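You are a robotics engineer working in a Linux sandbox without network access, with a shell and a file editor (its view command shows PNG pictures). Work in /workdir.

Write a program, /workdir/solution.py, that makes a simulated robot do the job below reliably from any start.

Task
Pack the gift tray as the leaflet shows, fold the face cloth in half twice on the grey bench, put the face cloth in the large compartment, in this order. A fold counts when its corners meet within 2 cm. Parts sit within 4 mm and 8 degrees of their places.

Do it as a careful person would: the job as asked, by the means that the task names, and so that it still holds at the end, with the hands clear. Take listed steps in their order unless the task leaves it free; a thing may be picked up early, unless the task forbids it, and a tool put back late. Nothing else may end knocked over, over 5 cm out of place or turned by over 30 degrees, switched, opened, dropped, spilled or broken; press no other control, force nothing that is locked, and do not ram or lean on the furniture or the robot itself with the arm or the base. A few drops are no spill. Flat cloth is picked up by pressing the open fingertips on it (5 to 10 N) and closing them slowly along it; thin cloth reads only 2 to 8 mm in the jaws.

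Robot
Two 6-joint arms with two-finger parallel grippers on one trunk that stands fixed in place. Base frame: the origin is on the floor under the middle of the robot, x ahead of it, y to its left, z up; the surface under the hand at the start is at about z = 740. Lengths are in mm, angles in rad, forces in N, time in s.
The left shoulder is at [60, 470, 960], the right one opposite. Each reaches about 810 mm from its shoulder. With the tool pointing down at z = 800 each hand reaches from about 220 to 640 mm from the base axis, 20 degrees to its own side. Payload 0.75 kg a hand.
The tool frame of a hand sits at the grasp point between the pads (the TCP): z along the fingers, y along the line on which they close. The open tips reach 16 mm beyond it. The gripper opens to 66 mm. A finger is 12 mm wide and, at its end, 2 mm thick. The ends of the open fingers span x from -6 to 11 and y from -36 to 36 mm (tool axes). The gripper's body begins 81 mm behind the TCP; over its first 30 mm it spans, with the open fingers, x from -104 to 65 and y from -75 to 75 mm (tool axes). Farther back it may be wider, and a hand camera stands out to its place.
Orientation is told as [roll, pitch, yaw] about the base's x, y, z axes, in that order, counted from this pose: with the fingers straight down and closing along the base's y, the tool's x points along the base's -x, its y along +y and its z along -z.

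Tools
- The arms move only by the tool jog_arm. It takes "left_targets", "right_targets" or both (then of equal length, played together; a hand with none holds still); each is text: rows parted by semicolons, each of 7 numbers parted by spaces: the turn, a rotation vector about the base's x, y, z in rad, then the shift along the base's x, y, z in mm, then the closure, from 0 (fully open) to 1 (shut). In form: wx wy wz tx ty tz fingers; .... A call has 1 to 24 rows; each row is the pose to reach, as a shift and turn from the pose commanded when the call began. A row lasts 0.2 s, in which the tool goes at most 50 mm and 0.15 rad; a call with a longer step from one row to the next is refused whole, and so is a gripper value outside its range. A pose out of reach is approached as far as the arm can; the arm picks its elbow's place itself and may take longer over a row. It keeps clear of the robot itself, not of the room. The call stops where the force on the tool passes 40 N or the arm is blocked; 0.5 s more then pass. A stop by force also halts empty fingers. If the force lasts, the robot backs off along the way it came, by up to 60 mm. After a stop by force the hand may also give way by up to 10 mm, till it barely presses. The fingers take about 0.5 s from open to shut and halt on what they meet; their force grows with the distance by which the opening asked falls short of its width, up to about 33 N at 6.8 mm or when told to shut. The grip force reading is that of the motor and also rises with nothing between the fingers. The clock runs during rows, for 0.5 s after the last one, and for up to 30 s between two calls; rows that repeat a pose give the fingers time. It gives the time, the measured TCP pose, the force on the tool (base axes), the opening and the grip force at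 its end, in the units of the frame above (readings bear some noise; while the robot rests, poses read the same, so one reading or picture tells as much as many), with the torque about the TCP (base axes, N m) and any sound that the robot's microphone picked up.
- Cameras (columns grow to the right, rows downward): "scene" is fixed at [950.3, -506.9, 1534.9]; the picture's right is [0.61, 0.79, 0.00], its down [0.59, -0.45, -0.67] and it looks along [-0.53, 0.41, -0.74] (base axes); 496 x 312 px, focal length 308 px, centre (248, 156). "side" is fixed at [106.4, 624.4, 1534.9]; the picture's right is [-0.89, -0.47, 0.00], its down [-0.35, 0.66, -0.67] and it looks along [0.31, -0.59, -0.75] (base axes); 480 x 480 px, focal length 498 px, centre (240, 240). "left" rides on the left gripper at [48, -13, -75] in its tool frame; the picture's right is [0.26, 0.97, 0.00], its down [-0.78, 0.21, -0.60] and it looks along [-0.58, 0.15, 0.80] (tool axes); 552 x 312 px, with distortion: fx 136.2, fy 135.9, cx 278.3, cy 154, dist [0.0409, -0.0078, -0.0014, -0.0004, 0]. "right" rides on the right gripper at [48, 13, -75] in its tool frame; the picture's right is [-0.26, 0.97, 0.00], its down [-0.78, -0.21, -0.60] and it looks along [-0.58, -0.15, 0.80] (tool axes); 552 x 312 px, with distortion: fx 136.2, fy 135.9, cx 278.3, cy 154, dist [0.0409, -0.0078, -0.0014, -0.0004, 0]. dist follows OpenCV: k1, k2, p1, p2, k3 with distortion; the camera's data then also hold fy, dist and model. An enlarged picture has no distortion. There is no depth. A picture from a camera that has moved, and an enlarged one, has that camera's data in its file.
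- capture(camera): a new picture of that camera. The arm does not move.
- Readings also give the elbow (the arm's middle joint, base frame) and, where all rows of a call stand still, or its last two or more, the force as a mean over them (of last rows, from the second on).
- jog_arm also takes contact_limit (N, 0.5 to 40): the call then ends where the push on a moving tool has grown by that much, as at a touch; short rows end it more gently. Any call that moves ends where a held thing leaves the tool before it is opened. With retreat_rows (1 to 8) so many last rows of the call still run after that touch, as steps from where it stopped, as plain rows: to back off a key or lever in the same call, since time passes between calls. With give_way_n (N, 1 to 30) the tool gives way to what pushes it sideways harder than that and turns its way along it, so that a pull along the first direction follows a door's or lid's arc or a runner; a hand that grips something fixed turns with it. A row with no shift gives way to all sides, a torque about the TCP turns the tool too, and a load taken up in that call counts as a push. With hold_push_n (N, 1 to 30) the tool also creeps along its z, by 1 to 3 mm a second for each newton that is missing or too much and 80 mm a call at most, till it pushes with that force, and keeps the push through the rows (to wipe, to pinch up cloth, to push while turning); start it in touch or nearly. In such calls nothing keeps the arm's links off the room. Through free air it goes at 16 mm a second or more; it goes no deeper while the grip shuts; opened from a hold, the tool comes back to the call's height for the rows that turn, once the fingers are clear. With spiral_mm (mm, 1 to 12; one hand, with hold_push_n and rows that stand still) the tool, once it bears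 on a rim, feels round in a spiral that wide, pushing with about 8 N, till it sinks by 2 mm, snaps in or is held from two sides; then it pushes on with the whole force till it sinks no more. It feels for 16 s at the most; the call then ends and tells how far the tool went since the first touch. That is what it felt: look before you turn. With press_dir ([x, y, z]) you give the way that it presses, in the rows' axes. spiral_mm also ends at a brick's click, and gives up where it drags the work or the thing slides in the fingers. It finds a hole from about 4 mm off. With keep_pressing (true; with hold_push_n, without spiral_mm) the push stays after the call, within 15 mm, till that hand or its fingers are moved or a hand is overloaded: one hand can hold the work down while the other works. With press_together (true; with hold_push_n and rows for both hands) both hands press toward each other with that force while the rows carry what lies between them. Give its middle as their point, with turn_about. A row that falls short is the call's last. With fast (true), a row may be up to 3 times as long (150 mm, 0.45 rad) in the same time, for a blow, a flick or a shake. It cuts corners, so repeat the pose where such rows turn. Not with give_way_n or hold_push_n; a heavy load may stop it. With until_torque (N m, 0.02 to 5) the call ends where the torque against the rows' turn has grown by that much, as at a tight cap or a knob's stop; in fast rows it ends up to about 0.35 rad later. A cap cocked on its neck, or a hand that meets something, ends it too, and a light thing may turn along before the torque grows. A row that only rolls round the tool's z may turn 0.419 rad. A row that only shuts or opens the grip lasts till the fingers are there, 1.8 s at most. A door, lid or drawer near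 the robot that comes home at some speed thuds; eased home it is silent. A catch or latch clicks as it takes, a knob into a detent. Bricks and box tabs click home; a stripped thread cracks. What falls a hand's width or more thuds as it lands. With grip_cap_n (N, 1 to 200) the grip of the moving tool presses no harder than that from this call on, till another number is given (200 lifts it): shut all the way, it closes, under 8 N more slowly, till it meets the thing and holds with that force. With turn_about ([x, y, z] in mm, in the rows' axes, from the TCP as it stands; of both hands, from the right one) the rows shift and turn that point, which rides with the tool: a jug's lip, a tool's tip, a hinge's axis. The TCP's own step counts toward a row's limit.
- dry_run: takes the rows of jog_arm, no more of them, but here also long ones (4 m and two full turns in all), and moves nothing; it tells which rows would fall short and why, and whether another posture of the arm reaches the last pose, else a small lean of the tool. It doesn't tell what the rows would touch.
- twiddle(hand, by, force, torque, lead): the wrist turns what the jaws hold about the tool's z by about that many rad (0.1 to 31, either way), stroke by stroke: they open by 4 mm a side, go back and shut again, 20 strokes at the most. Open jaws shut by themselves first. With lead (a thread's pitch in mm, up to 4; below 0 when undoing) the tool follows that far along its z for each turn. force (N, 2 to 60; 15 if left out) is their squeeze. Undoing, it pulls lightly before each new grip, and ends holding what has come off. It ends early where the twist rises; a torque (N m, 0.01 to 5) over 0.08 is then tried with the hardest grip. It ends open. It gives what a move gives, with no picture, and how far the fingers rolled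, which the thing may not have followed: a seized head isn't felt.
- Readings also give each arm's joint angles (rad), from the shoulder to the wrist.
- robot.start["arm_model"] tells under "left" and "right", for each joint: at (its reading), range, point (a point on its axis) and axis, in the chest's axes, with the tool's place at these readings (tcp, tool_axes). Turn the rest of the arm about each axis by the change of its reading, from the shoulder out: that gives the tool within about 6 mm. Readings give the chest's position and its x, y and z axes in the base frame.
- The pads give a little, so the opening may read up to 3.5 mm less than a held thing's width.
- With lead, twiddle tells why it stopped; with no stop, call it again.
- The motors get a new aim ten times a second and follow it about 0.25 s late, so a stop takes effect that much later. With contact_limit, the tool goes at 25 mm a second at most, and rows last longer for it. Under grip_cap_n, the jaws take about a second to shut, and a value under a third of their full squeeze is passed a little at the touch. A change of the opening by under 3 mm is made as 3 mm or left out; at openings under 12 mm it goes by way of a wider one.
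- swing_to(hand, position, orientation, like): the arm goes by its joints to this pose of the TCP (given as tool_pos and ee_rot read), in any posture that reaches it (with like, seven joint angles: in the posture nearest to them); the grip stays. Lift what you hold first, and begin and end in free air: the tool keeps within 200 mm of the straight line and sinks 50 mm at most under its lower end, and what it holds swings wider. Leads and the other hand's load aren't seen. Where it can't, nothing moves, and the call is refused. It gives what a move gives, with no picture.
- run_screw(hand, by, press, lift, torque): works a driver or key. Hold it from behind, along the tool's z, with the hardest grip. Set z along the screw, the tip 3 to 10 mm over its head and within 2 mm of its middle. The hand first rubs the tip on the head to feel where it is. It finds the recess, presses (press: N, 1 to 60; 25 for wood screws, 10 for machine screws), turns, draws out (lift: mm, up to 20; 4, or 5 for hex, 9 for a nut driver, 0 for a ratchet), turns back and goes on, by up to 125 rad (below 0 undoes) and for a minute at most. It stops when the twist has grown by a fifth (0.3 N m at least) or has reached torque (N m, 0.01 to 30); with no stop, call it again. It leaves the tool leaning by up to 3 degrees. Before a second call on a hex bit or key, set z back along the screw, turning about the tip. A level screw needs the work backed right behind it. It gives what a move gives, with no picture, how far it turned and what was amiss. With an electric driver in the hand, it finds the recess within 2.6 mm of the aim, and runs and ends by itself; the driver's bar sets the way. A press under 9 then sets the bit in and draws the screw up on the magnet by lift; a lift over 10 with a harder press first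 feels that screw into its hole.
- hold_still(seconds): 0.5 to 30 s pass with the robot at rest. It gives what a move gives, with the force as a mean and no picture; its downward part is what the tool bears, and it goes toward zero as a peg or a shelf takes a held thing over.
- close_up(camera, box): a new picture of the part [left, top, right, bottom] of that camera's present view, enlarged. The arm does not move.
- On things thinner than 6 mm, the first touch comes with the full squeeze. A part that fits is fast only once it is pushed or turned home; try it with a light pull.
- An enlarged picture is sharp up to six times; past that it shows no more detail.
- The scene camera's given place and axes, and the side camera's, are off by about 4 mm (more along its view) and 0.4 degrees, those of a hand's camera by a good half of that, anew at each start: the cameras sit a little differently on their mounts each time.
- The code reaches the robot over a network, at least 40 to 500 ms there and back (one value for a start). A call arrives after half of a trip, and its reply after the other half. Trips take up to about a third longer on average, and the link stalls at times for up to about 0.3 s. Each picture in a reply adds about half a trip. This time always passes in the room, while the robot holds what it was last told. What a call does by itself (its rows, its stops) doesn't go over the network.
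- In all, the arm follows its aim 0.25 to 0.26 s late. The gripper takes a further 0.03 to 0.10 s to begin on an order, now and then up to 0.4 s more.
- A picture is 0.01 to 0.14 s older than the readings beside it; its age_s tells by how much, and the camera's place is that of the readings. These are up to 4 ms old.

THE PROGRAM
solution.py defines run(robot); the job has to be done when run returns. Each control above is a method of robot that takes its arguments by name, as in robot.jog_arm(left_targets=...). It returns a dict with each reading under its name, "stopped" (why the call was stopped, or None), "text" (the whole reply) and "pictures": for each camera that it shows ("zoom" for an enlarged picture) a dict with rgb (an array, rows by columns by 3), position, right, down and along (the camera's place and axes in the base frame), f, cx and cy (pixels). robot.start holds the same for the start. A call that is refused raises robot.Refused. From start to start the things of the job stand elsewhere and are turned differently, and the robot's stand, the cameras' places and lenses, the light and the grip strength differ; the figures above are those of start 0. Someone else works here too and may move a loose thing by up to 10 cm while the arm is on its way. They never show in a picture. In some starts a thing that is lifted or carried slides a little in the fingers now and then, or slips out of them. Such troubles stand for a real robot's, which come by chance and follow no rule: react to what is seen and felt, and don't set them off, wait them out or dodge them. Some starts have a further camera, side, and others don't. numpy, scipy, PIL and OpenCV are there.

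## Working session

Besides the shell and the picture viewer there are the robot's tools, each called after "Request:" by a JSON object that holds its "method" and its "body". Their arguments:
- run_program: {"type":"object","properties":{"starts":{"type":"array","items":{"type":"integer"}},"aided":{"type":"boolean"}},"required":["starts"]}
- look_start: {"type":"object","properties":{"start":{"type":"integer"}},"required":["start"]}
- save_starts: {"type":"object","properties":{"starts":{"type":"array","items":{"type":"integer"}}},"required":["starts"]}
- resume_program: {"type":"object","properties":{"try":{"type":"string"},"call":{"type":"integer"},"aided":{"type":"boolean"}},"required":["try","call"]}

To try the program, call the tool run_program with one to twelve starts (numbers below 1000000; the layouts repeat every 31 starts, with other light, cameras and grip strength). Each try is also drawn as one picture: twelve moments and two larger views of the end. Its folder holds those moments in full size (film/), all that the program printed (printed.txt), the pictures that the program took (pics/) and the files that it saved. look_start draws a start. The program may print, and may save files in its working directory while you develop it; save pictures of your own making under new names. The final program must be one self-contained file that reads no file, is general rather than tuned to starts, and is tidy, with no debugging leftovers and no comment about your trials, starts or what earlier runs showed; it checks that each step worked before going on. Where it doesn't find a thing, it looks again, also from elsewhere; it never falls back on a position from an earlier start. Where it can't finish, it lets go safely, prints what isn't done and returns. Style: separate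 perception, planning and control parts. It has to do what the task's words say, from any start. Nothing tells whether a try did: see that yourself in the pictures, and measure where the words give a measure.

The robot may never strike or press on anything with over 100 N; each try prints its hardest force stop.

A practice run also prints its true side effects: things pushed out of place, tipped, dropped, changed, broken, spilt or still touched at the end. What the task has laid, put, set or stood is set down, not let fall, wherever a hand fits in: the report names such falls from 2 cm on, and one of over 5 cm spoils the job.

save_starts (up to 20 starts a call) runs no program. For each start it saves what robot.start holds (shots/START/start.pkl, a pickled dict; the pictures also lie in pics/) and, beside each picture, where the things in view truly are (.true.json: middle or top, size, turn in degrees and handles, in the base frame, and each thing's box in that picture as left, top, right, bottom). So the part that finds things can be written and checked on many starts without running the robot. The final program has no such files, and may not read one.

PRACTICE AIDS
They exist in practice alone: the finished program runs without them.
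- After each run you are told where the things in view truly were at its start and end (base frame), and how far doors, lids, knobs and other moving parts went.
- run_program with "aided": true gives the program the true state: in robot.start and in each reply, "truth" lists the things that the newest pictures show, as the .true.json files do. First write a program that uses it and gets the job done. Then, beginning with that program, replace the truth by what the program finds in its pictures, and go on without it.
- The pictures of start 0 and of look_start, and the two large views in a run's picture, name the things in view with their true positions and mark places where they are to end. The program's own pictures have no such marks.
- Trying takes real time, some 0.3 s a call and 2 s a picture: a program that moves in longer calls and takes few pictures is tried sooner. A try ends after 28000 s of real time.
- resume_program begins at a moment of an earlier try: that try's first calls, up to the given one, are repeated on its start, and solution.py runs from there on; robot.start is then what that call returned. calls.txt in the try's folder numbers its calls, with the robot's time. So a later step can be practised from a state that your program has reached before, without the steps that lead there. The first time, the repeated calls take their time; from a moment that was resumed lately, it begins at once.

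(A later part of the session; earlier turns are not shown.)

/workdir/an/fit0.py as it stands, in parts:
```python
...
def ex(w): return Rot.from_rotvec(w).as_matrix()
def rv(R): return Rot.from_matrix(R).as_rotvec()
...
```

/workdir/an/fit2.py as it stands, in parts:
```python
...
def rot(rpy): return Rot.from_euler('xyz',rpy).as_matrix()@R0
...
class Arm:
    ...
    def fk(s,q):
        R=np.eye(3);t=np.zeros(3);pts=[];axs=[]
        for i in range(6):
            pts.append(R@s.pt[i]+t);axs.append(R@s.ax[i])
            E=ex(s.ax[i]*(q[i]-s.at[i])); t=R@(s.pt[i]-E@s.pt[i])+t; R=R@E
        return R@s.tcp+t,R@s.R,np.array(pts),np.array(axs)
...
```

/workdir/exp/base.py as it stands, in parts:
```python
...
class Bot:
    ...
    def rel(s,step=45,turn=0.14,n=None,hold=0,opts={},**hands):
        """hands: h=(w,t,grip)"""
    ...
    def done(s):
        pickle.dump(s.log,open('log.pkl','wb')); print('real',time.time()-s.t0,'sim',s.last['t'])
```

View /workdir/tmp/m.png

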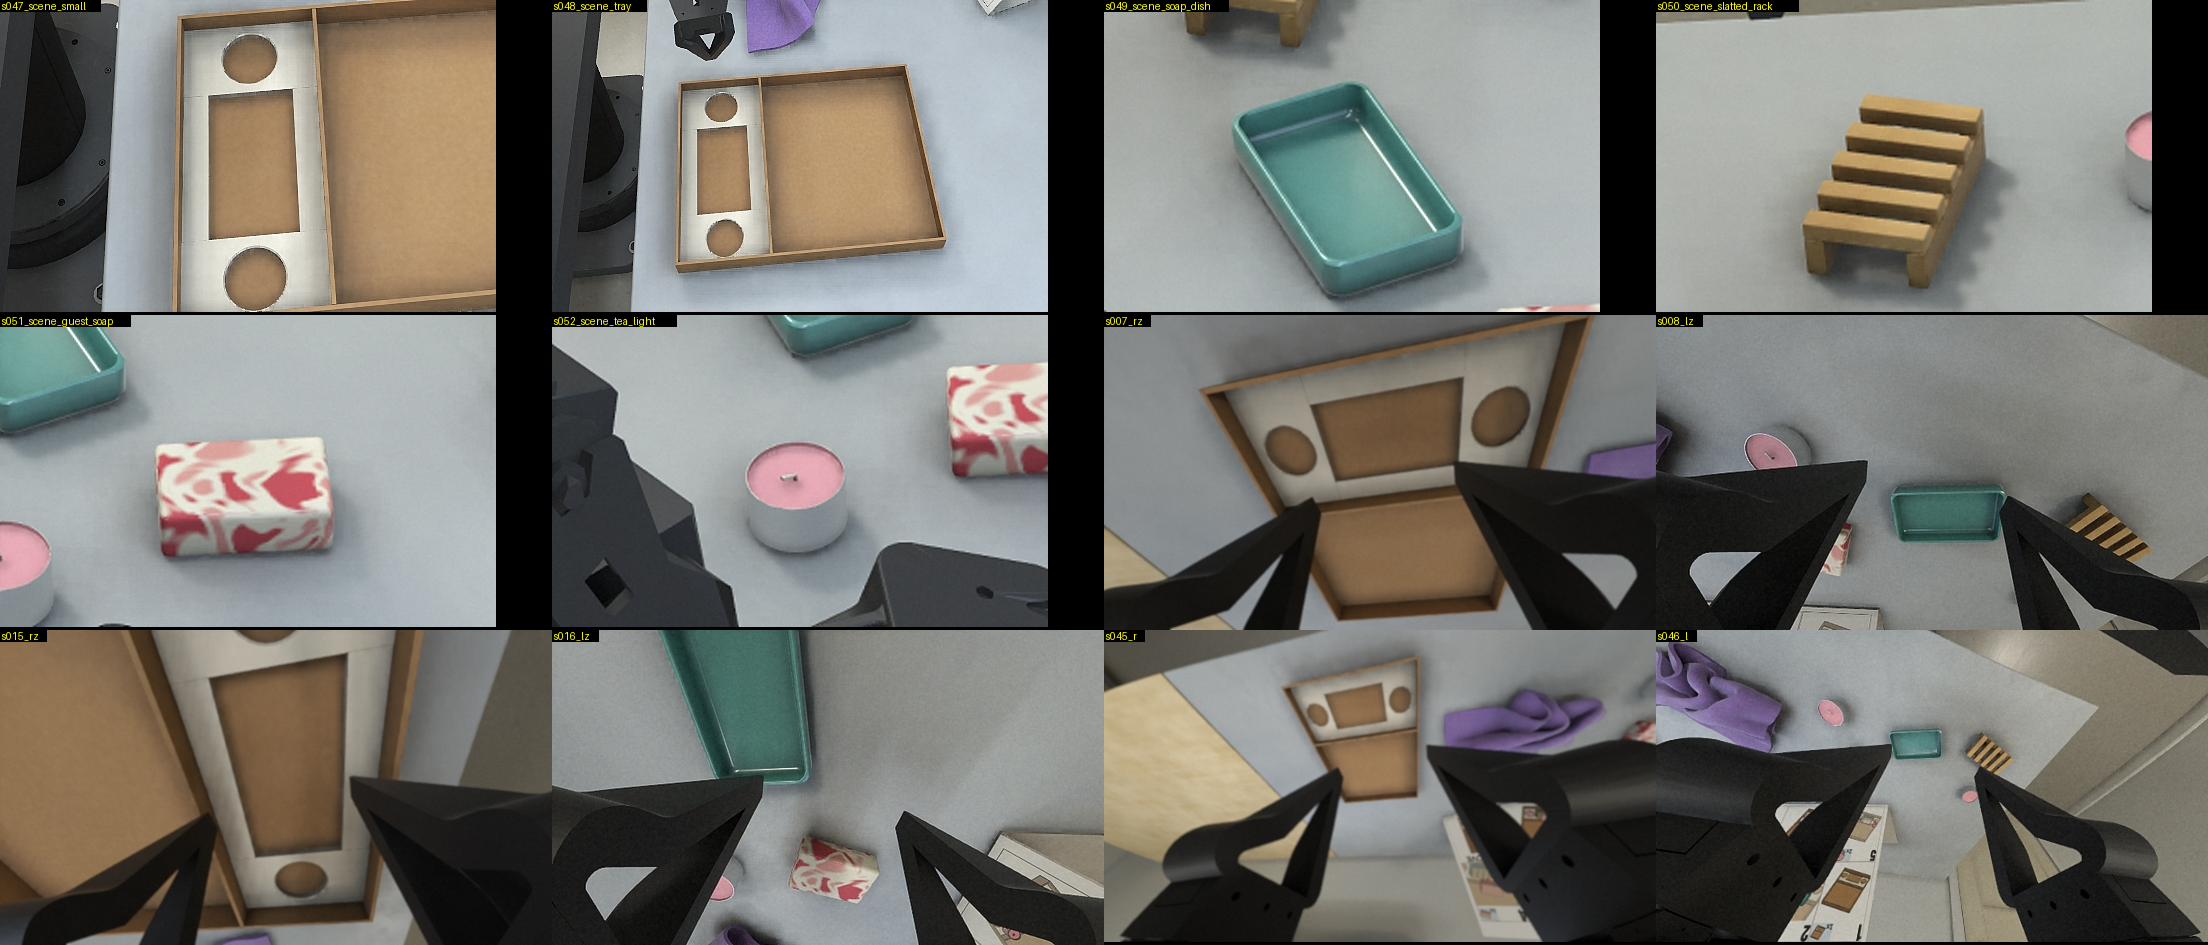

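```bash
cd /workdir; cat > an/fric2.py <<'E'
import sys; sys.path.insert(0,'an')
from fit2 import *
def ik(arm,p,R,q):
    q=q.copy()
    for _ in range(30):
        t,Rq,pts,axs=arm.fk(q); Jm=np.r_[np.cross(axs,t-pts).T,axs.T*200]; e=np.r_[p-t,200*rv(R@Rq.T)]
        q+=np.linalg.solve(Jm.T@Jm+np.eye(6)*1,Jm.T@e)
    return q
for d,h in [('runs/005_start15','right'),('runs/005_start4','right'),('runs/005_start37','right'),('runs/005_start15','left'),('runs/005_start4','left'),('runs/005_start37','left')]:
    st0=pickle.load(open(d+'/start.pkl','rb')); log=pickle.load(open(d+'/log.pkl','rb'))
    arm=Arm(st0['arm_model'][h],np.array(st0['chest position']))
    p=np.array(st0[h+'_tool_pos']);R=rot(st0[h+'_ee_rot']); E=[];T=[]
    for n,name,k,r in log:
        if name!='jog_arm' or h+'_targets' not in k: continue
        row=np.array(k[h+'_targets'].split(';')[-1].split(),float); p=p+row[3:6]; R=ex(row[:3])@R
        q=np.array(r[h+'_joint angles'])[J]; qc=ik(arm,p,R,q)
        t,Rq,pts,axs=arm.fk(q)
        tau=np.cross(axs,t-pts)@np.array(r[h+'_wrist_force'])/1000+axs@np.array(r[h+'_wrist_torque'])
        if abs(qc-q).max()>.08: break
        E.append((qc-q)*1000);T.append(tau)
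    E=np.array(E);T=np.array(T); print(d,h,len(E))
    if d[-2:]=='15' and h=='right': print(np.c_[E,T])
    for j in range(6):
        A=np.c_[T[:,j],np.ones(len(T))]; c=np.linalg.lstsq(A,E[:,j],rcond=None)[0]
        print('  j',j,'mrad/Nm %.1f off %.1f res %.1f  |e| %.1f'%(c[0],c[1],np.std(A@c-E[:,j]),np.median(abs(E[:,j]-np.mean(E[:,j])))))
E
python3 an/fric2.py; python3 -c "
import pickle
log=pickle.load(open('runs/006_start4/log.pkl','rb'))
for n,name,k,r in log[:8]: print(n,name,{a:b for a,b in k.items() if 'targ' not in a},r['text'][:120].replace('\n','|'),'...',r['text'][-100:].replace('\n','|'))
"
```

```text
runs/005_start15 right 6
[[ -0.26  -5.98  10.39  -9.77 -20.14   5.8   -0.11  -0.21  -2.35  -0.11  -1.26  -0.04]
 [  6.6   33.12  -0.13 -17.78 -23.4   19.96   0.1   -0.93  -1.34   0.12  -0.27   0.02]
 [ 16.11  19.63   2.13 -28.51 -39.89  24.79  -0.39   0.29   1.77  -0.08   0.99   0.06]
 [ 21.4   27.72   9.83 -43.   -47.02  51.01  -0.37  -1.07  -1.17  -0.02  -0.15   0.07]
 [ 16.82  18.58  -5.12 -37.42 -24.2   47.07  -0.3    0.36   2.28  -0.06   1.08   0.04]
 [  5.14 -10.82  18.09 -25.14 -52.25  25.22   0.23   0.41  -1.77  -0.02  -0.98  -0.08]]
  j 0 mrad/Nm -24.2 off 7.5 res 5.0  |e| 5.8
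  j 1 mrad/Nm -16.1 off 10.6 res 13.2  |e| 16.7
  j 2 mrad/Nm -3.2 off 4.5 res 5.2  |e| 5.3
  j 3 mrad/Nm 8.8 off -26.7 res 11.2  |e| 9.8
  j 4 mrad/Nm 0.8 off -34.4 res 12.5  |e| 11.8
  j 5 mrad/Nm 173.7 off 26.8 res 12.5  |e| 13.6
runs/005_start4 right 6
  j 0 mrad/Nm -6.0 off 11.4 res 7.4  |e| 4.8
  j 1 mrad/Nm -9.0 off 14.2 res 16.8  |e| 14.7
  j 2 mrad/Nm -4.0 off 5.5 res 8.6  |e| 9.9
  j 3 mrad/Nm 38.2 off -26.3 res 11.3  |e| 8.0
  j 4 mrad/Nm 2.8 off -39.7 res 15.8  |e| 14.0
  j 5 mrad/Nm -39.4 off 31.7 res 16.5  |e| 8.1
runs/005_start37 right 6
  j 0 mrad/Nm -38.0 off 5.1 res 2.6  |e| 5.4
  j 1 mrad/Nm -11.2 off 11.3 res 13.9  |e| 13.1
  j 2 mrad/Nm -2.1 off 9.5 res 8.7  |e| 10.1
  j 3 mrad/Nm 103.2 off -21.6 res 6.3  |e| 6.2
  j 4 mrad/Nm -2.9 off -43.5 res 19.0  |e| 19.7
  j 5 mrad/Nm 37.9 off 23.2 res 9.1  |e| 7.1
runs/005_start15 left 6
  j 0 mrad/Nm -9.4 off 5.5 res 5.7  |e| 6.0
  j 1 mrad/Nm -21.2 off -0.9 res 17.2  |e| 16.1
  j 2 mrad/Nm -3.8 off -3.2 res 5.5  |e| 6.3
  j 3 mrad/Nm -64.4 off -16.6 res 12.6  |e| 11.9
  j 4 mrad/Nm 2.3 off -15.3 res 10.5  |e| 6.7
  j 5 mrad/Nm 216.1 off 14.2 res 12.0  |e| 9.8
runs/005_start4 left 6
  j 0 mrad/Nm -7.0 off 2.7 res 6.2  |e| 5.5
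  j 1 mrad/Nm -3.8 off -3.3 res 16.3  |e| 14.3
  j 2 mrad/Nm -2.8 off 5.4 res 1.9  |e| 5.1
  j 3 mrad/Nm 73.1 off -13.4 res 11.4  |e| 12.8
  j 4 mrad/Nm 1.4 off -19.9 res 8.1  |e| 5.5
  j 5 mrad/Nm -145.9 off 14.5 res 15.8  |e| 11.2
runs/005_start37 left 6
  j 0 mrad/Nm -38.6 off 11.1 res 9.4  |e| 8.5
  j 1 mrad/Nm -16.2 off 0.3 res 19.0  |e| 17.0
  j 2 mrad/Nm -3.0 off 2.0 res 5.8  |e| 4.6
  j 3 mrad/Nm 92.0 off -26.2 res 14.7  |e| 14.9
  j 4 mrad/Nm 0.8 off -22.5 res 10.3  |e| 7.8
  j 5 mrad/Nm 286.5 off 15.0 res 19.0  |e| 14.1
1 jog_arm {} t: 1.9|left_tool_pos: [331.6, 327.9, 998.8]|left_ee_rot: [0.009, 0.014, -0.003]|left_wrist_force: [5.5, -4.0, 0.8]|left_ ... ]|chest position: [0.1, -0.1, 959.9]|chest axes: [[1.0, 0.0, 0.0], [0.0, 1.0, 0.0], [0.0, 0.0, 1.0]]
2 jog_arm {} t: 3.0|left_tool_pos: [331.2, 328.6, 998.4]|left_ee_rot: [0.009, 0.016, -0.002]|left_wrist_force: [6.6, -4.2, 1.5]|left_ ... ]|chest position: [0.1, -0.1, 959.9]|chest axes: [[1.0, 0.0, 0.0], [0.0, 1.0, 0.0], [0.0, 0.0, 1.0]]
3 jog_arm {} t: 4.0|left_tool_pos: [331.1, 328.7, 998.4]|left_ee_rot: [0.009, 0.016, -0.002]|left_wrist_force: [5.6, -2.8, 1.2]|left_ ... ]|chest position: [0.1, -0.1, 959.9]|chest axes: [[1.0, 0.0, 0.0], [0.0, 1.0, 0.0], [0.0, 0.0, 1.0]]
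4 close_up {'camera': 'right', 'box': [196.0, 40.0, 356.0, 200.0]} 2.00 times; it has an f, cx and cy of its own ... 2.00 times; it has an f, cx and cy of its own
5 jog_arm {'hold_push_n': 7} t: 6.9|left_tool_pos: [330.9, 328.9, 998.3]|left_ee_rot: [0.009, 0.014, -0.002]|left_wrist_force: [4.3, -3.0, 1.2]|left_ ...  position: [0.0, -0.1, 959.9]|chest axes: [[1.0, 0.0, 0.0002], [0.0, 1.0, 0.0], [-0.0002, 0.0, 1.0]]
6 close_up {'camera': 'right', 'box': [196.0, 40.0, 356.0, 200.0]} 2.00 times; it has an f, cx and cy of its own ... 2.00 times; it has an f, cx and cy of its own
7 jog_arm {'hold_push_n': 7} t: 16.0|left_tool_pos: [330.6, 329.1, 998.6]|left_ee_rot: [0.007, 0.014, -0.002]|left_wrist_force: [3.7, -2.0, 0.6]|left ... ion: [0.0, 0.0, 959.9]|chest axes: [[1.0, 0.0, 0.0002], [0.0, 1.0, -0.0001], [-0.0002, 0.0001, 1.0]]
8 close_up {'camera': 'right', 'box': [196.0, 40.0, 356.0, 200.0]} 2.00 times; it has an f, cx and cy of its own ... 2.00 times; it has an f, cx and cy of its own
```

```bash
cd /workdir; cat exp/e3.py; cat > an/fric3.py <<'E'
import sys; sys.path.insert(0,'an')
from fit2 import *
def ik(arm,p,R,q):
    q=q.copy()
    for _ in range(30):
        t,Rq,pts,axs=arm.fk(q); Jm=np.r_[np.cross(axs,t-pts).T,axs.T*200]; e=np.r_[p-t,200*rv(R@Rq.T)]
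        q+=np.linalg.solve(Jm.T@Jm+np.eye(6)*1,Jm.T@e)
    return q
for d,h in [('runs/007_start15','right'),('runs/005_start15','right')]:
    st0=pickle.load(open(d+'/start.pkl','rb')) if '005' in d else pickle.load(open('shots/15/start.pkl','rb')); log=pickle.load(open(d+'/log.pkl','rb'))
    arm=Arm(st0['arm_model'][h],np.array(st0['chest position']))
    p=np.array(st0[h+'_tool_pos']);R=rot(st0[h+'_ee_rot']); E=[];T=[]; ql=np.array(st0[h+'_joint angles'])[J]
    for n,name,k,r in log[:44]:
        if name!='jog_arm' or h+'_targets' not in k: continue
        row=np.array(k[h+'_targets'].split(';')[-1].split(),float); p=p+row[3:6]; R=ex(row[:3])@R
        q=np.array(r[h+'_joint angles'])[J]; qc=ik(arm,p,R,q)
        t,Rq,pts,axs=arm.fk(q)
        tau=np.cross(axs,t-pts)@np.array(r[h+'_wrist_force'])/1000+axs@np.array(r[h+'_wrist_torque'])
        print(n,((q-ql)*1000).round().astype(int),((qc-q)*1000).round().astype(int),tau); ql=q
E
python3 an/fric3.py | cut -c1-150 | awk 'NR<=22 || NR>44'
```

```text
import sys
def run(robot):
    sys.stdout=open('out.txt','w'); np.set_printoptions(precision=1,suppress=True,linewidth=200)
    b=Bot(robot); b.cams=robot.start['pictures']; pickle.dump(robot.start,open('start.pkl','wb'))
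    D=np.radians; z=np.zeros(3)
    T=np.array(b.thing('large compartment')['top'])-[50,0,4]; S=T+[-93,0,0]
    b.go(right=(S+[0,0,70],down(D(90)))); b.go(right=(S+[0,0,70],down(D(90))))
    p0,R0_=b.pose('right'); c=np.zeros(3); q0=np.array(b.last['right_joint angles'])
    def rep(tag):
        p,R=b.pose('right'); print('%-10s'%tag,'t',b.last['t'],'cmd',c,'pos',p-p0,'err',p-p0-c,'rot',1000*rv(R@R0_.T),'F',b.last['right_wrist_force'],'T',b.last['right_wrist_torque'],'q',(1000*(np.array(b.last['right_joint angles'])-q0))[[0,1,3,4,5,6]].round().astype(int))
    def step(d,n=1,hold=0):
        nonlocal c
        c=c+d; b.rel(right=(z,np.array(d,float),None),n=n,hold=hold); rep('step')
    def dith(d,amp=(8,6,4,2.5,1.2)):
        nonlocal c
        c=c+d; rs=[]
        for i,a in enumerate(amp):
            s=(-1)**i; rs.append([0.004*a*s,0.004*a*s,0.003*a*s]+list(np.array(d)+s*a*np.array([1,-.6,-.5]))+[0])
        rs.append([0,0,0]+list(d)+[0])
        b.call('jog_arm',right_targets=b.rows(rs)); rep('dith')
    for ax in range(3):
        e=np.eye(3)[ax]
        step(30*e,3); step(-30*e,3); step(-20*e,2); step(20*e,2)
        for k in range(5): step(-2*e)
        for k in range(5): step(2*e)
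    for d in ([0,0,0],[2,0,0],[-2,0,0],[0,2,0],[0,-2,0],[0,0,2],[0,0,-2],[20,0,0],[-20,0,0],[0,0,20],[0,0,-20]): dith(d)
    b.call('hold_still',seconds=3); rep('hold'); b.call('hold_still',seconds=3); rep('hold')
    b.done(); sys.stdout.flush()
1 [ -494   -80   965    24  -882 -2081] [  6  21  16 -25 -52  24] [-0.18 -1.12 -1.22  0.04 -0.11  0.06]
2 [ -1  21  16 -21 -54  12] [ 13  24  15 -33 -50  39] [-0.07 -1.02 -1.18  0.08 -0.13  0.06]
3 [-32  68 -89  -5  28 -28] [  8  18  -2 -26 -35  27] [0.09 0.39 2.32 0.06 1.07 0.01]
4 [ 28 -33  87   0 -30  28] [ 17 -11  17 -28 -48  39] [-0.08  0.28 -2.19 -0.01 -1.2   0.01]
5 [ 28 -42  68   0 -26  28] [ 18 -11  17 -30 -48  42] [-0.34  0.21 -2.12 -0.11 -1.13  0.02]
6 [-21  11 -52   0  18 -21] [ 10  20   1 -28 -40  32] [0.27 0.31 1.96 0.23 0.88 0.08]
7 [0 0 0 0 0 0] [ 13  15   8 -29 -43  35] [ 0.16 -0.26  0.15  0.09  0.17  0.02]
8 [0 0 0 0 0 0] [ 15  11  15 -29 -45  38] [ 0.04 -0.49 -0.93  0.03 -0.26 -0.  ]
9 [4 0 7 0 0 6] [ 14   7  15 -29 -48  35] [-0.08 -0.69 -1.82 -0.03 -0.7  -0.01]
10 [ 1  0  7  0 -2  0] [ 16   3  15 -29 -49  38] [-0.16 -0.13 -1.67 -0.04 -0.72  0.02]
11 [ 4  0  7  0 -4  3] [ 15  -1  14 -29 -47  38] [-0.16 -0.12 -1.9  -0.05 -0.87 -0.  ]
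12 [0 0 1 0 0 0] [ 12   3   7 -29 -45  35] [ 0.09  0.32 -0.17  0.15 -0.11  0.07]
13 [ 0  0 -1  0  0  0] [  9   7   1 -29 -42  32] [-0.17  0.85  1.69 -0.08  0.65  0.  ]
14 [ 0  0 -6  0  0  0] [  6  11   0 -29 -39  29] [0.28 0.94 1.99 0.15 0.69 0.01]
15 [-4  0 -7  0  2 -3] [  8  15   0 -29 -39  29] [0.17 0.79 2.25 0.11 0.85 0.03]
16 [-5  0 -5  0  4 -6] [ 10  20  -2 -28 -40  32] [0.   0.64 2.43 0.04 1.01 0.03]
17 [ 84  29 -51   0  15  84] [ 15  20  -1 -29 -33  38] [-0.33  0.36  2.37 -0.12  1.09  0.01]
18 [-80   0  35   0  -8 -80] [  6  -9  14 -28 -47  28] [-0.09  0.36 -2.1   0.08 -1.17  0.07]
19 [-65 -17  28  -1 -11 -66] [  7  -9  14 -26 -48  30] [ 0.02  0.19 -2.13  0.1  -1.16  0.06]
20 [ 56  -2 -12   0   4  57] [ 15  10  -2 -27 -40  37] [-0.32  1.33  2.24 -0.15  0.66 -0.03]
21 [ 2  0 -2  0  0  2] [  7   8   3 -27 -41  29] [-0.07  0.96  1.4  -0.04  0.39  0.  ]
22 [-6  0  0  0  0 -5] [  7   6   6 -27 -43  28] [-0.02  0.91  1.09  0.07  0.24  0.06]
1 [-485 -349  797   10 -444 -491] [  0  -6  10 -10 -20   6] [-0.11 -0.21 -2.35 -0.11 -1.26 -0.04]
4 [  -9  164  177   -5 -382   -5] [  7  33   0 -18 -23  20] [ 0.1  -0.93 -1.34  0.12 -0.27  0.02]
9 [   -3    39     5     7   -14 -1566] [ 16  20   2 -29 -40  25] [-0.39  0.29  1.77 -0.08  0.99  0.06]
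12 [   5  139    9   -7 -160  -10] [ 21  28  10 -43 -47  51] [-0.37 -1.07 -1.17 -0.02 -0.15  0.07]
17 [ 229   44 -142  -10  111  234] [ 17  19  -5 -37 -24  47] [-0.3   0.36  2.28 -0.06  1.08  0.04]
20 [-475 -127  211    2  -68 -466] [  5 -11  18 -25 -52  25] [ 0.23  0.41 -1.77 -0.02 -0.98 -0.08]
23 [  131   -25   -52    24   101 -1651] [   98     0   -85    11    79 -1286] [-0.48  1.66  1.18 -0.18 -0.25  0.06]
26 [ 14   0  -3 -16   4   1] [  193   113  -100     5   -59 -2544] [-0.23  1.4   1.26  0.01 -0.04  0.07]
29 [ 7  0 -4 -5  0  2] [  84  461 -783   44  301 1480] [-0.28  1.53  1.98 -0.01  0.54  0.06]
32 [ -40  180 -333   24 -194 2519] [ 109  534 -941  -87  362 1585] [-0.42  0.17  2.39 -0.07  1.48  0.04]
35 [ 749  412 -747  -47  658 1560] [ -50671  -25525   57037   25315  -12689 -137496] [-0.03  0.8   2.88 -0.07  1.92 -0.02]
38 [   5   47   47   14 -117 1056] [  -114 -11836  23713      2 -11848   1304] [-0.26 -1.93 -1.72 -0.09 -0.46  0.01]
41 [  -39  -105   330    56  -520 -2175] [-108 -899 1739  -78 -905 1349] [ 0.24  1.3  -0.86 -0.02 -0.83 -0.05]
44 [-394 -705  357  -73  641  683] [   2  584 -851  -37  244 1435] [ 0.16  0.55 -0.73  0.09 -0.99 -0.01]
```

```bash
cd /workdir; cat > an/fric4.py <<'E'
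import sys; sys.path.insert(0,'an')
from fit2 import *
def ik(arm,p,R,q):
    q=q.copy()
    for _ in range(6):
        t,Rq,pts,axs=arm.fk(q); Jm=np.r_[np.cross(axs,t-pts).T,axs.T*200]; e=np.r_[p-t,200*rv(R@Rq.T)]
        q+=np.linalg.solve(Jm.T@Jm+np.eye(6)*1,Jm.T@e)
    return q
for d,h in [('runs/005_start15','right'),('runs/005_start37','right'),('runs/005_start4','right'),('runs/005_start15','left')]:
    st0=pickle.load(open(d+'/start.pkl','rb')); log=pickle.load(open(d+'/log.pkl','rb'))
    arm=Arm(st0['arm_model'][h],np.array(st0['chest position']))
    def run(y):
        dq=y[:6]
        p,R=arm.fk(np.array(st0[h+'_joint angles'])[J]+dq+y[6:12])[:2]; E=[];T=[]
        for n,name,k,r in log[:22]:
            if name!='jog_arm' or h+'_targets' not in k: continue
            row=np.array(k[h+'_targets'].split(';')[-1].split(),float); p=p+row[3:6]; R=ex(row[:3])@R
            q=np.array(r[h+'_joint angles'])[J]+dq; qc=ik(arm,p,R,q)
            t,Rq,pts,axs=arm.fk(q-dq)
            tau=np.cross(axs,t-pts)@np.array(r[h+'_wrist_force'])/1000+axs@np.array(r[h+'_wrist_torque'])
            E.append((qc-q)*1000);T.append(tau)
        return np.array(E),np.array(T)
    def res(y):
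        E,T=run(y)
        return np.r_[((E+T*y[12:18])/[2,8,4,3,6,3]).ravel(),y[:6]/.06,y[6:12]/.01,y[12:]/50]
    s=least_squares(res,np.zeros(18),x_scale='jac'); y=s.x
    print(d,h,'dq',np.degrees(y[:6]),'e0',y[6:12]*1000,y[12:],s.cost); print(np.c_[run(y)[0].round(),run(y)[1]])
E
python3 an/fric4.py; python3 an/fit4.py | grep mode
```

```text
runs/005_start15 right dq [-0.88  0.03 -1.78 -0.18  0.67  0.04] e0 [-0.58  1.43 -7.32  1.04  4.75 -2.75] [ 10.58  10.82   3.35  14.95  -6.89 -45.53] 35.919436566330766
[[ -6.   -11.     7.     2.   -12.    -3.    -0.11  -0.21  -2.35  -0.11  -1.26  -0.04]
 [  1.    14.     8.    -2.   -12.     5.     0.1   -0.93  -1.34   0.12  -0.27   0.02]
 [  3.    12.    -9.     2.     5.    -8.    -0.39   0.29   1.77  -0.08   0.99   0.06]
 [  9.    12.     5.    -4.    -0.     8.    -0.37  -1.07  -1.17  -0.02  -0.15   0.07]
 [  2.     5.    -5.    -2.    11.     8.    -0.3    0.36   2.28  -0.06   1.08   0.04]
 [ -1.   -20.     4.     7.     2.    -5.     0.23   0.41  -1.77  -0.02  -0.98  -0.08]]
runs/005_start37 right dq [-1.5   0.44 -2.1  -0.02  0.67  0.03] e0 [  0.39 -10.27   4.33   2.9    3.05   0.82] [ 24.85   7.62   1.47 -25.32  -2.73  -6.55] 27.850111745864538
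[[ -4.   -10.    -2.     4.    -1.    -1.     0.11  -0.09  -2.5    0.01  -1.39  -0.02]
 [  2.    16.     7.    -3.    -8.     3.    -0.06  -1.15  -1.31   0.    -0.17   0.01]
 [  6.    14.    -4.    -4.     1.    -7.    -0.28  -0.12   0.57  -0.06   0.5    0.04]
 [  8.     7.    11.    -5.    -5.     7.    -0.14  -0.91  -0.8   -0.01  -0.01   0.03]
 [  0.     8.    -7.    -0.     9.    -1.    -0.11   0.69   2.61  -0.1    1.2   -0.05]
 [ -1.   -15.    -1.     5.    -1.    -1.     0.07   0.03  -2.35   0.02  -1.27  -0.02]]
runs/005_start4 right dq [-1.54  0.2  -2.27  0.14  0.9  -0.03] e0 [ 3.72 -0.7  -7.25 -5.44  4.68  3.64] [  6.13   5.05   3.6   42.7   -6.97 -71.43] 38.07754067698129
[[ -9.    -9.    12.     1.   -19.    -7.    -0.01  -0.11  -2.55  -0.03  -1.41  -0.01]
 [  4.    19.     5.    -7.    -8.    11.     0.07  -1.    -1.69   0.15  -0.45   0.07]
 [  5.     9.   -11.    -3.     5.    -2.    -0.12   0.5    2.51   0.01   1.19   0.03]
 [  2.     6.     8.     1.     1.     3.    -0.29  -1.63  -1.71  -0.11  -0.3   -0.  ]
 [ -2.     4.   -10.     3.    14.    -3.     0.31   0.68   3.28   0.01   1.57  -0.08]
 [  0.   -21.     6.     9.     1.    -6.    -0.05   0.03  -2.52  -0.09  -1.36  -0.05]]
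runs/005_start15 left dq [-1.02 -1.39 -0.37 -0.13  0.38  0.04] e0 [ 0.8   9.36 -5.53  1.07  5.02  1.07] [ 3.57 12.95  2.79 17.48 -2.21 40.16] 24.13012798161694
[[  0.   -16.     5.     3.    -1.     1.    -0.03   0.17  -2.6   -0.02  -1.65  -0.01]
 [  0.    14.    11.     1.    -4.     1.    -0.04  -1.13  -1.24  -0.05  -0.18  -0.03]
 [  2.    14.    -1.     2.     3.    -6.    -0.45   0.21   2.11  -0.12   1.16   0.06]
 [  2.    20.   -13.    -3.     3.     1.     0.28   0.23   2.18   0.06   1.25  -0.02]
 [ -5.   -23.     3.    -1.    -7.    -2.     0.17   0.24  -2.58   0.15  -1.53   0.05]
 [ -0.   -15.     6.    -2.     0.     3.     0.01   0.21  -1.71   0.02  -0.91   0.02]]
mode 0 dq [-0.2   0.5  -1.16 -0.06  2.26  0.12] mount [-3.83 -1.38  2.9 ] [0.05 0.   0.  ] sag [0. 0. 0. 0. 0. 0.] cost 82.4470063641466
mode 0 dq [-1.36 -0.65  0.52  3.62 -0.2   1.97] mount [ 4.33  2.2  -1.55] [ 0.02 -0.21  0.01] sag [0. 0. 0. 0. 0. 0.] cost 57.092153647492864
mode 0 dq [ 1.44 -0.65  0.63 -3.63 -0.66 -1.72] mount [2.2  0.27 1.53] [ 0.01 -0.02 -0.02] sag [0. 0. 0. 0. 0. 0.] cost 100.06927358094097
mode 1 dq [-0.2   1.3  -1.33 -0.06  1.93  0.12] mount [-3.79 -1.25  0.81] [ 0.08 -0.03  0.01] sag [-0.   -0.09  0.08 -0.02 -0.2   0.  ] cost 79.74461869333163
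mode 1 dq [-1.38 -0.99  0.64  3.62  0.05  1.96] mount [ 4.3   2.2  -0.32] [ 0.03 -0.19  0.01] sag [-0.    0.03 -0.07  0.09  0.21  0.  ] cost 56.13005536390252
mode 1 dq [ 1.44 -1.05  0.71 -3.62 -0.46 -1.74] mount [2.16 0.25 2.78] [ 0.01 -0.01 -0.02] sag [ 0.    0.04 -0.03  0.5   0.35  0.  ] cost 99.36504838014264
```

```bash
cd /workdir; cat > exp/e4.py <<'E'
import sys
def run(robot):
    sys.stdout=open('out.txt','w'); np.set_printoptions(precision=1,suppress=True,linewidth=200)
    b=Bot(robot); pickle.dump(robot.start,open('start.pkl','wb'))
    z=np.zeros(3)
    for w,t,n in [(z,[0,0,-30],2),(z,[0,0,30],2),(z,[100,-200,-150],8),(z,[-100,200,150],8),(z,[100,-200,-150],20),(z,[-100,200,150],20),(z,[100,-200,-150],8),
        ([0,0,1.5],z,11),([0,0,-1.5],z,11),([0,0,1.5],z,22),([0,0,-1.5],z,22),([0,.5,0],z,4),([0,-.5,0],z,4),([.5,0,0],z,4),([-.5,0,0],z,4),(z,[-100,200,150],8),([0,0,1.5],[100,-200,-150],11),([0,0,-1.5],[-100,200,150],11),(z,[0,0,-30],2),(z,[0,0,30],2)]:
        r=b.rel(right=(np.array(w,float),np.array(t,float),None),n=n)
    print(r['text'])
    b.done(); sys.stdout.flush()
E
cat exp/base.py exp/e4.py > solution.py
```

```text
(no output)
```

Request:
{"method": "run_program", "body": {"starts": [15], "aided": true}}

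```text
start 15: the program ran to its end; ended at 48 s after 20 calls; force stops 0; side effects: none; picture: runs/008_start15/film.png
truly, at the start (base frame, mm): soap dish middle [567.0, 146.0, 749.0], turned -96.0 degrees; slatted rack middle [327.0, 319.0, 751.0], turned -70.0 degrees; guest soap middle [325.0, 197.0, 751.0], turned -11.0 degrees; tea light middle [464.0, 209.0, 752.0], turned 17.0 degrees; tea light middle [520.0, 443.0, 752.0], turned 109.0 degrees; face cloth middle [430.0, -28.0, 762.0], its own corners [[435.0, 53.0, 749.0], [376.0, -32.0, 743.0], [452.0, -169.0, 743.0], [499.0, 48.0, 745.0]], 33% lying open; grey bench top [632.0, -52.0, 740.0], turned -90.0 degrees; large compartment top [477.0, -352.0, 744.0], turned -90.0 degrees; gift tray middle [427.0, -352.0, 754.0], turned -90.0 degrees
truly, at the end (base frame, mm): soap dish middle [567.0, 146.0, 749.0], turned -96.0 degrees; slatted rack middle [327.0, 319.0, 751.0], turned -70.0 degrees; guest soap middle [325.0, 197.0, 751.0], turned -11.0 degrees; tea light middle [464.0, 209.0, 752.0], turned 17.0 degrees; tea light middle [520.0, 443.0, 752.0], turned 109.0 degrees; face cloth middle [430.0, -28.0, 762.0], its own corners [[435.0, 53.0, 749.0], [376.0, -32.0, 743.0], [452.0, -169.0, 743.0], [499.0, 48.0, 745.0]], 33% lying open; grey bench top [632.0, -52.0, 740.0], turned -90.0 degrees; large compartment top [477.0, -352.0, 744.0], turned -90.0 degrees; gift tray middle [427.0, -352.0, 754.0], turned -90.0 degrees
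```

```bash
cd /workdir; sed -i "s#for d,h in .*#for d,h in [('runs/008_start15','right')]:#; s#print(n,((q#print(n,row[:6],((q#" an/fric3.py; python3 an/fric3.py; cat runs/008_start15/out.txt | cut -c1-200
```

```text
1 [  0.   0.   0.   0.   0. -30.] [  0   0  85   0 -89   0] [ 1  3 10  0 -9 -1] [-0.25 -1.04 -1.61 -0.14 -0.49  0.02]
2 [ 0.  0.  0.  0.  0. 30.] [  0   0 -78   0  87   0] [ 1  0 -8  0  2 -1] [ 0.03  0.99  2.34 -0.02  1.14  0.01]
3 [   0.    0.    0.  100. -200. -150.] [-548  -24  516    3 -508 -554] [  3  23  -1 -11 -13  11] [ 0.25 -1.05 -0.89  0.08  0.05  0.01]
4 [   0.    0.    0. -100.  200.  150.] [ 543    7 -504    2  501  548] [  6  17 -20  -5   9   5] [-0.51  1.39  3.01 -0.22  1.44  0.01]
5 [   0.    0.    0.  100. -200. -150.] [-541   -5  503   -2 -503 -544] [  1  21   0 -11 -11   7] [ 0.37 -1.4  -1.17  0.14  0.06 -0.01]
6 [   0.    0.    0. -100.  200.  150.] [ 541    8 -512    2  508  544] [  6  14 -11  -5   4   5] [-0.05  0.91  2.86  0.05  1.58 -0.02]
7 [   0.    0.    0.  100. -200. -150.] [-543   -8  510   -2 -506 -548] [  3  21   2 -11 -13  11] [ 0.25 -1.08 -1.06  0.05 -0.05 -0.02]
8 [0.  0.  1.5 0.  0.  0. ] [   -5     5     5     6    -2 -1497] [ 10   6  11 -22 -32  12] [ 0.17 -0.46  0.42  0.02  0.54  0.  ]
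9 [ 0.   0.  -1.5  0.   0.   0. ] [   0    2    2   -2   -8 1485] [  8  14  -5 -15  -3  23] [ 0.15 -0.81 -1.16  0.02 -0.33 -0.03]
10 [0.  0.  1.5 0.  0.  0. ] [    0     0     0    -2     5 -1485] [ 10   4   9 -18 -29  12] [-0.02  0.18  1.44  0.04  0.67  0.01]
11 [ 0.   0.  -1.5  0.   0.   0. ] [   0    1    2    0   -5 1490] [  8  13  -7 -13  -3  18] [ 0.1  -0.11  0.09 -0.05  0.02 -0.04]
12 [0.  0.5 0.  0.  0.  0. ] [ -63  297 -391  129  569  -76] [  3  23 -22  -7   9   0] [ 0.56  0.9   3.04 -0.1   1.52 -0.01]
13 [ 0.  -0.5  0.   0.   0.   0. ] [  58 -269  380 -122 -557   73] [ 13 -15   4 -20 -15  21] [ 0.05 -0.34 -3.    0.12 -1.76  0.01]
14 [0.5 0.  0.  0.  0.  0. ] [-236  -33  131  580  -86 -560] [ 3 -3 -4 -5 -2  0] [-0.6   0.47 -1.29  0.02 -1.08 -0.03]
15 [-0.5  0.   0.   0.   0.   0. ] [ 238   -2 -108 -576   67  563] [ 11  20 -19 -24   4  18] [-0.27  0.7   2.49 -0.11  1.18  0.01]
16 [   0.    0.    0. -100.  200.  150.] [ 551    0 -519  -13  513  555] [  6  21 -23  -3  14   5] [-0.37  0.76  2.86 -0.15  1.63 -0.05]
17 [   0.     0.     1.5  100.  -200.  -150. ] [ -543     6   491     4  -484 -2042] [  5   4  23 -20 -46   9] [ 0.08 -0.93 -0.84  0.06  0.04  0.  ]
18 [   0.     0.    -1.5 -100.   200.   150. ] [ 545    0 -499   -5  492 2039] [  4  15 -15  -2   6   8] [-0.05  1.21  3.06 -0.02  1.56  0.  ]
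19 [  0.   0.   0.   0.   0. -30.] [  2   3  76   0 -85   7] [ 2 15  5 -2 -7  1] [ 0.23 -1.1  -1.32  0.18 -0.23  0.02]
20 [ 0.  0.  0.  0.  0. 30.] [  1   0 -82   0  89   2] [ 1 12 -9 -2  2 -1] [-0.52  1.19  3.16 -0.22  1.67  0.  ]
t: 48.4
left_tool_pos: [378.7, 250.0, 1015.3]
left_ee_rot: [0.007, 0.007, 0.0]
left_wrist_force: [-0.7, -0.4, 1.0]
left_wrist_torque: [-0.02, 0.01, -0.01]
left_opening: 65.9
left_grasp_force: 0.1
left_joint angles: [0.606, 0.108, 0.0, 1.587, -0.002, 1.459, 0.604]
left_elbow: [135.0, 418.0, 1252.0]
right_tool_pos: [325.0, -139.4, 1046.9]
right_ee_rot: [-0.005, 0.005, 0.0]
right_wrist_force: [-4.9, -8.1, -5.2]
right_wrist_torque: [0.17, -0.1, 0.0]
right_opening: 65.9
right_grasp_force: 0.1
right_joint angles: [0.895, 0.225, 0.0, 1.319, 0.002, 1.604, 0.894]
right_elbow: [138.0, -372.2, 1238.9]
right joints allow a turn about the tool's z of: [2.094, -3.84]
chest position: [0.1, -0.1, 959.8]
chest axes: [[1.0, 0.0, 0.0], [0.0, 1.0, 0.0], [0.0, 0.0, 1.0]]
real 30.748968601226807 sim 48.4
```

```bash
cd /workdir; cat > an/fric5.py <<'E'
import sys; sys.path.insert(0,'an')
from fit2 import *
def ik(arm,p,R,q):
    q=q.copy()
    for _ in range(4):
        t,Rq,pts,axs=arm.fk(q); Jm=np.r_[np.cross(axs,t-pts).T,axs.T*200]; e=np.r_[p-t,200*rv(R@Rq.T)]
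        q+=np.linalg.solve(Jm.T@Jm+np.eye(6)*1,Jm.T@e)
    return q
for d,h in [('runs/008_start15','right'),('runs/005_start15','right'),('runs/005_start37','right')]:
  for use_dq in (0,1):
    st0=pickle.load(open(d+'/start.pkl','rb')); log=pickle.load(open(d+'/log.pkl','rb'))
    arm=Arm(st0['arm_model'][h],np.array(st0['chest position']))
    def run(y):
        dq=y[:6]*use_dq
        p,R=arm.fk(np.array(st0[h+'_joint angles'])[J]+dq+y[6:12])[:2]; E=[];T=[]
        for n,name,k,r in log[:22]:
            if name!='jog_arm' or h+'_targets' not in k: continue
            row=np.array(k[h+'_targets'].split(';')[-1].split(),float); p=p+row[3:6]; R=ex(row[:3])@R
            q=np.array(r[h+'_joint angles'])[J]+dq; qc=ik(arm,p,R,q)
            t,Rq,pts,axs=arm.fk(q-dq)
            tau=np.cross(axs,t-pts)@np.array(r[h+'_wrist_force'])/1000+axs@np.array(r[h+'_wrist_torque'])
            E.append((qc-q)*1000);T.append(tau)
        return np.array(E),np.array(T)
    def res(y):
        E,T=run(y); r=E-E.mean(0)+(T-T.mean(0))*y[12:18]
        return np.r_[(r/[2,8,3,3,4,3]).ravel(),y[:6]/.06,y[6:12]/.05,y[12:]/50,(E.mean(0)-y[6:12]*1000)/10]
    s=least_squares(res,np.zeros(18),x_scale='jac'); y=s.x
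    print(d,h,'dq',np.degrees(y[:6]),'e0',y[6:12]*1000,y[12:],s.cost)
    if '008' in d and not use_dq: print(np.c_[run(y)[0].round(),run(y)[1]])
E
python3 an/fric5.py
```

```text
runs/008_start15 right dq [0. 0. 0. 0. 0. 0.] e0 [ -5.77  -9.19 -21.32   2.99  11.79  -1.33] [ 2.08 -2.19  5.38 -2.96 -5.6  63.44] 113.76229456455675
[[ -6.    -9.    -6.     3.     1.    -2.    -0.25  -1.04  -1.61  -0.14  -0.49   0.02]
 [ -6.    -9.   -28.     3.    14.    -1.     0.03   0.99   2.34  -0.02   1.14   0.01]
 [ -7.     4.   -12.     4.     3.     1.     0.25  -1.05  -0.89   0.08   0.05   0.01]
 [ -1.     8.   -40.    -2.    21.     5.    -0.51   1.39   3.01  -0.22   1.44   0.01]
 [ -9.     2.   -11.     4.     5.    -3.     0.37  -1.4   -1.17   0.14   0.06  -0.01]
 [ -1.     5.   -31.    -2.    16.     5.    -0.05   0.91   2.86   0.05   1.58  -0.02]
 [ -7.     2.    -9.     4.     3.     1.     0.25  -1.08  -1.06   0.05  -0.05  -0.02]
 [ -1.     2.   -22.    -4.    17.    -1.     0.17  -0.46   0.42   0.02   0.54   0.  ]
 [ -2.    -5.   -16.    -0.    13.    13.     0.15  -0.81  -1.16   0.02  -0.33  -0.03]
 [ -1.     0.   -24.    -0.    20.    -1.    -0.02   0.18   1.44   0.04   0.67   0.01]
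 [ -2.    -6.   -18.     2.    13.     8.     0.1   -0.11   0.09  -0.05   0.02  -0.04]
 [ -5.     6.   -33.     3.    24.     3.     0.56   0.9    3.04  -0.1    1.52  -0.01]
 [  3.   -34.    -7.    -5.     1.    11.     0.05  -0.34  -3.     0.12  -1.76   0.01]
 [ -7.   -19.   -15.     6.    19.     5.    -0.6    0.47  -1.29   0.02  -1.08  -0.03]
 [  1.     1.   -30.    -9.    20.     8.    -0.27   0.7    2.49  -0.11   1.18   0.01]
 [ -1.    12.   -43.    -0.    26.     5.    -0.37   0.76   2.86  -0.15   1.63  -0.05]
 [ -6.     0.   -10.    -2.     3.    -4.     0.08  -0.93  -0.84   0.06   0.04   0.  ]
 [ -3.     6.   -35.     1.    18.     8.    -0.05   1.21   3.06  -0.02   1.56   0.  ]
 [ -5.     3.   -11.     1.     3.     0.     0.23  -1.1   -1.32   0.18  -0.23   0.02]
 [ -6.     3.   -29.     1.    14.    -1.    -0.52   1.19   3.16  -0.22   1.67   0.  ]]
runs/008_start15 right dq [-0.2  -0.31 -0.72  0.1   0.4  -0.11] e0 [-2.38 -3.76 -8.78  1.23  4.86 -1.33] [ 2.08 -2.2   5.39 -2.97 -5.6  63.6 ] 113.67639927398491
runs/005_start15 right dq [0. 0. 0. 0. 0. 0.] e0 [-15.27   2.53 -35.26  -2.84  15.08   0.46] [ 11.14  11.54   3.15  16.49  -6.   -53.24] 39.43710920115033
runs/005_start15 right dq [-0.54  0.11 -1.23 -0.1   0.54  0.04] e0 [ -6.52   1.28 -14.96  -1.19   6.48   0.45] [ 10.87  11.56   3.1   16.59  -5.99 -52.43] 39.226335131546314
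runs/005_start37 right dq [0. 0. 0. 0. 0. 0.] e0 [-24.53   1.16 -29.85   2.29   9.45   0.48] [ 24.17   7.22   1.99 -26.57  -2.96  -8.95] 33.94532939216905
runs/005_start37 right dq [-0.85  0.06 -1.05  0.08  0.35  0.04] e0 [-10.35   0.68 -12.78   0.92   4.24   0.49] [ 23.89   7.26   1.92 -26.59  -2.93  -8.95] 33.7499349063487
```

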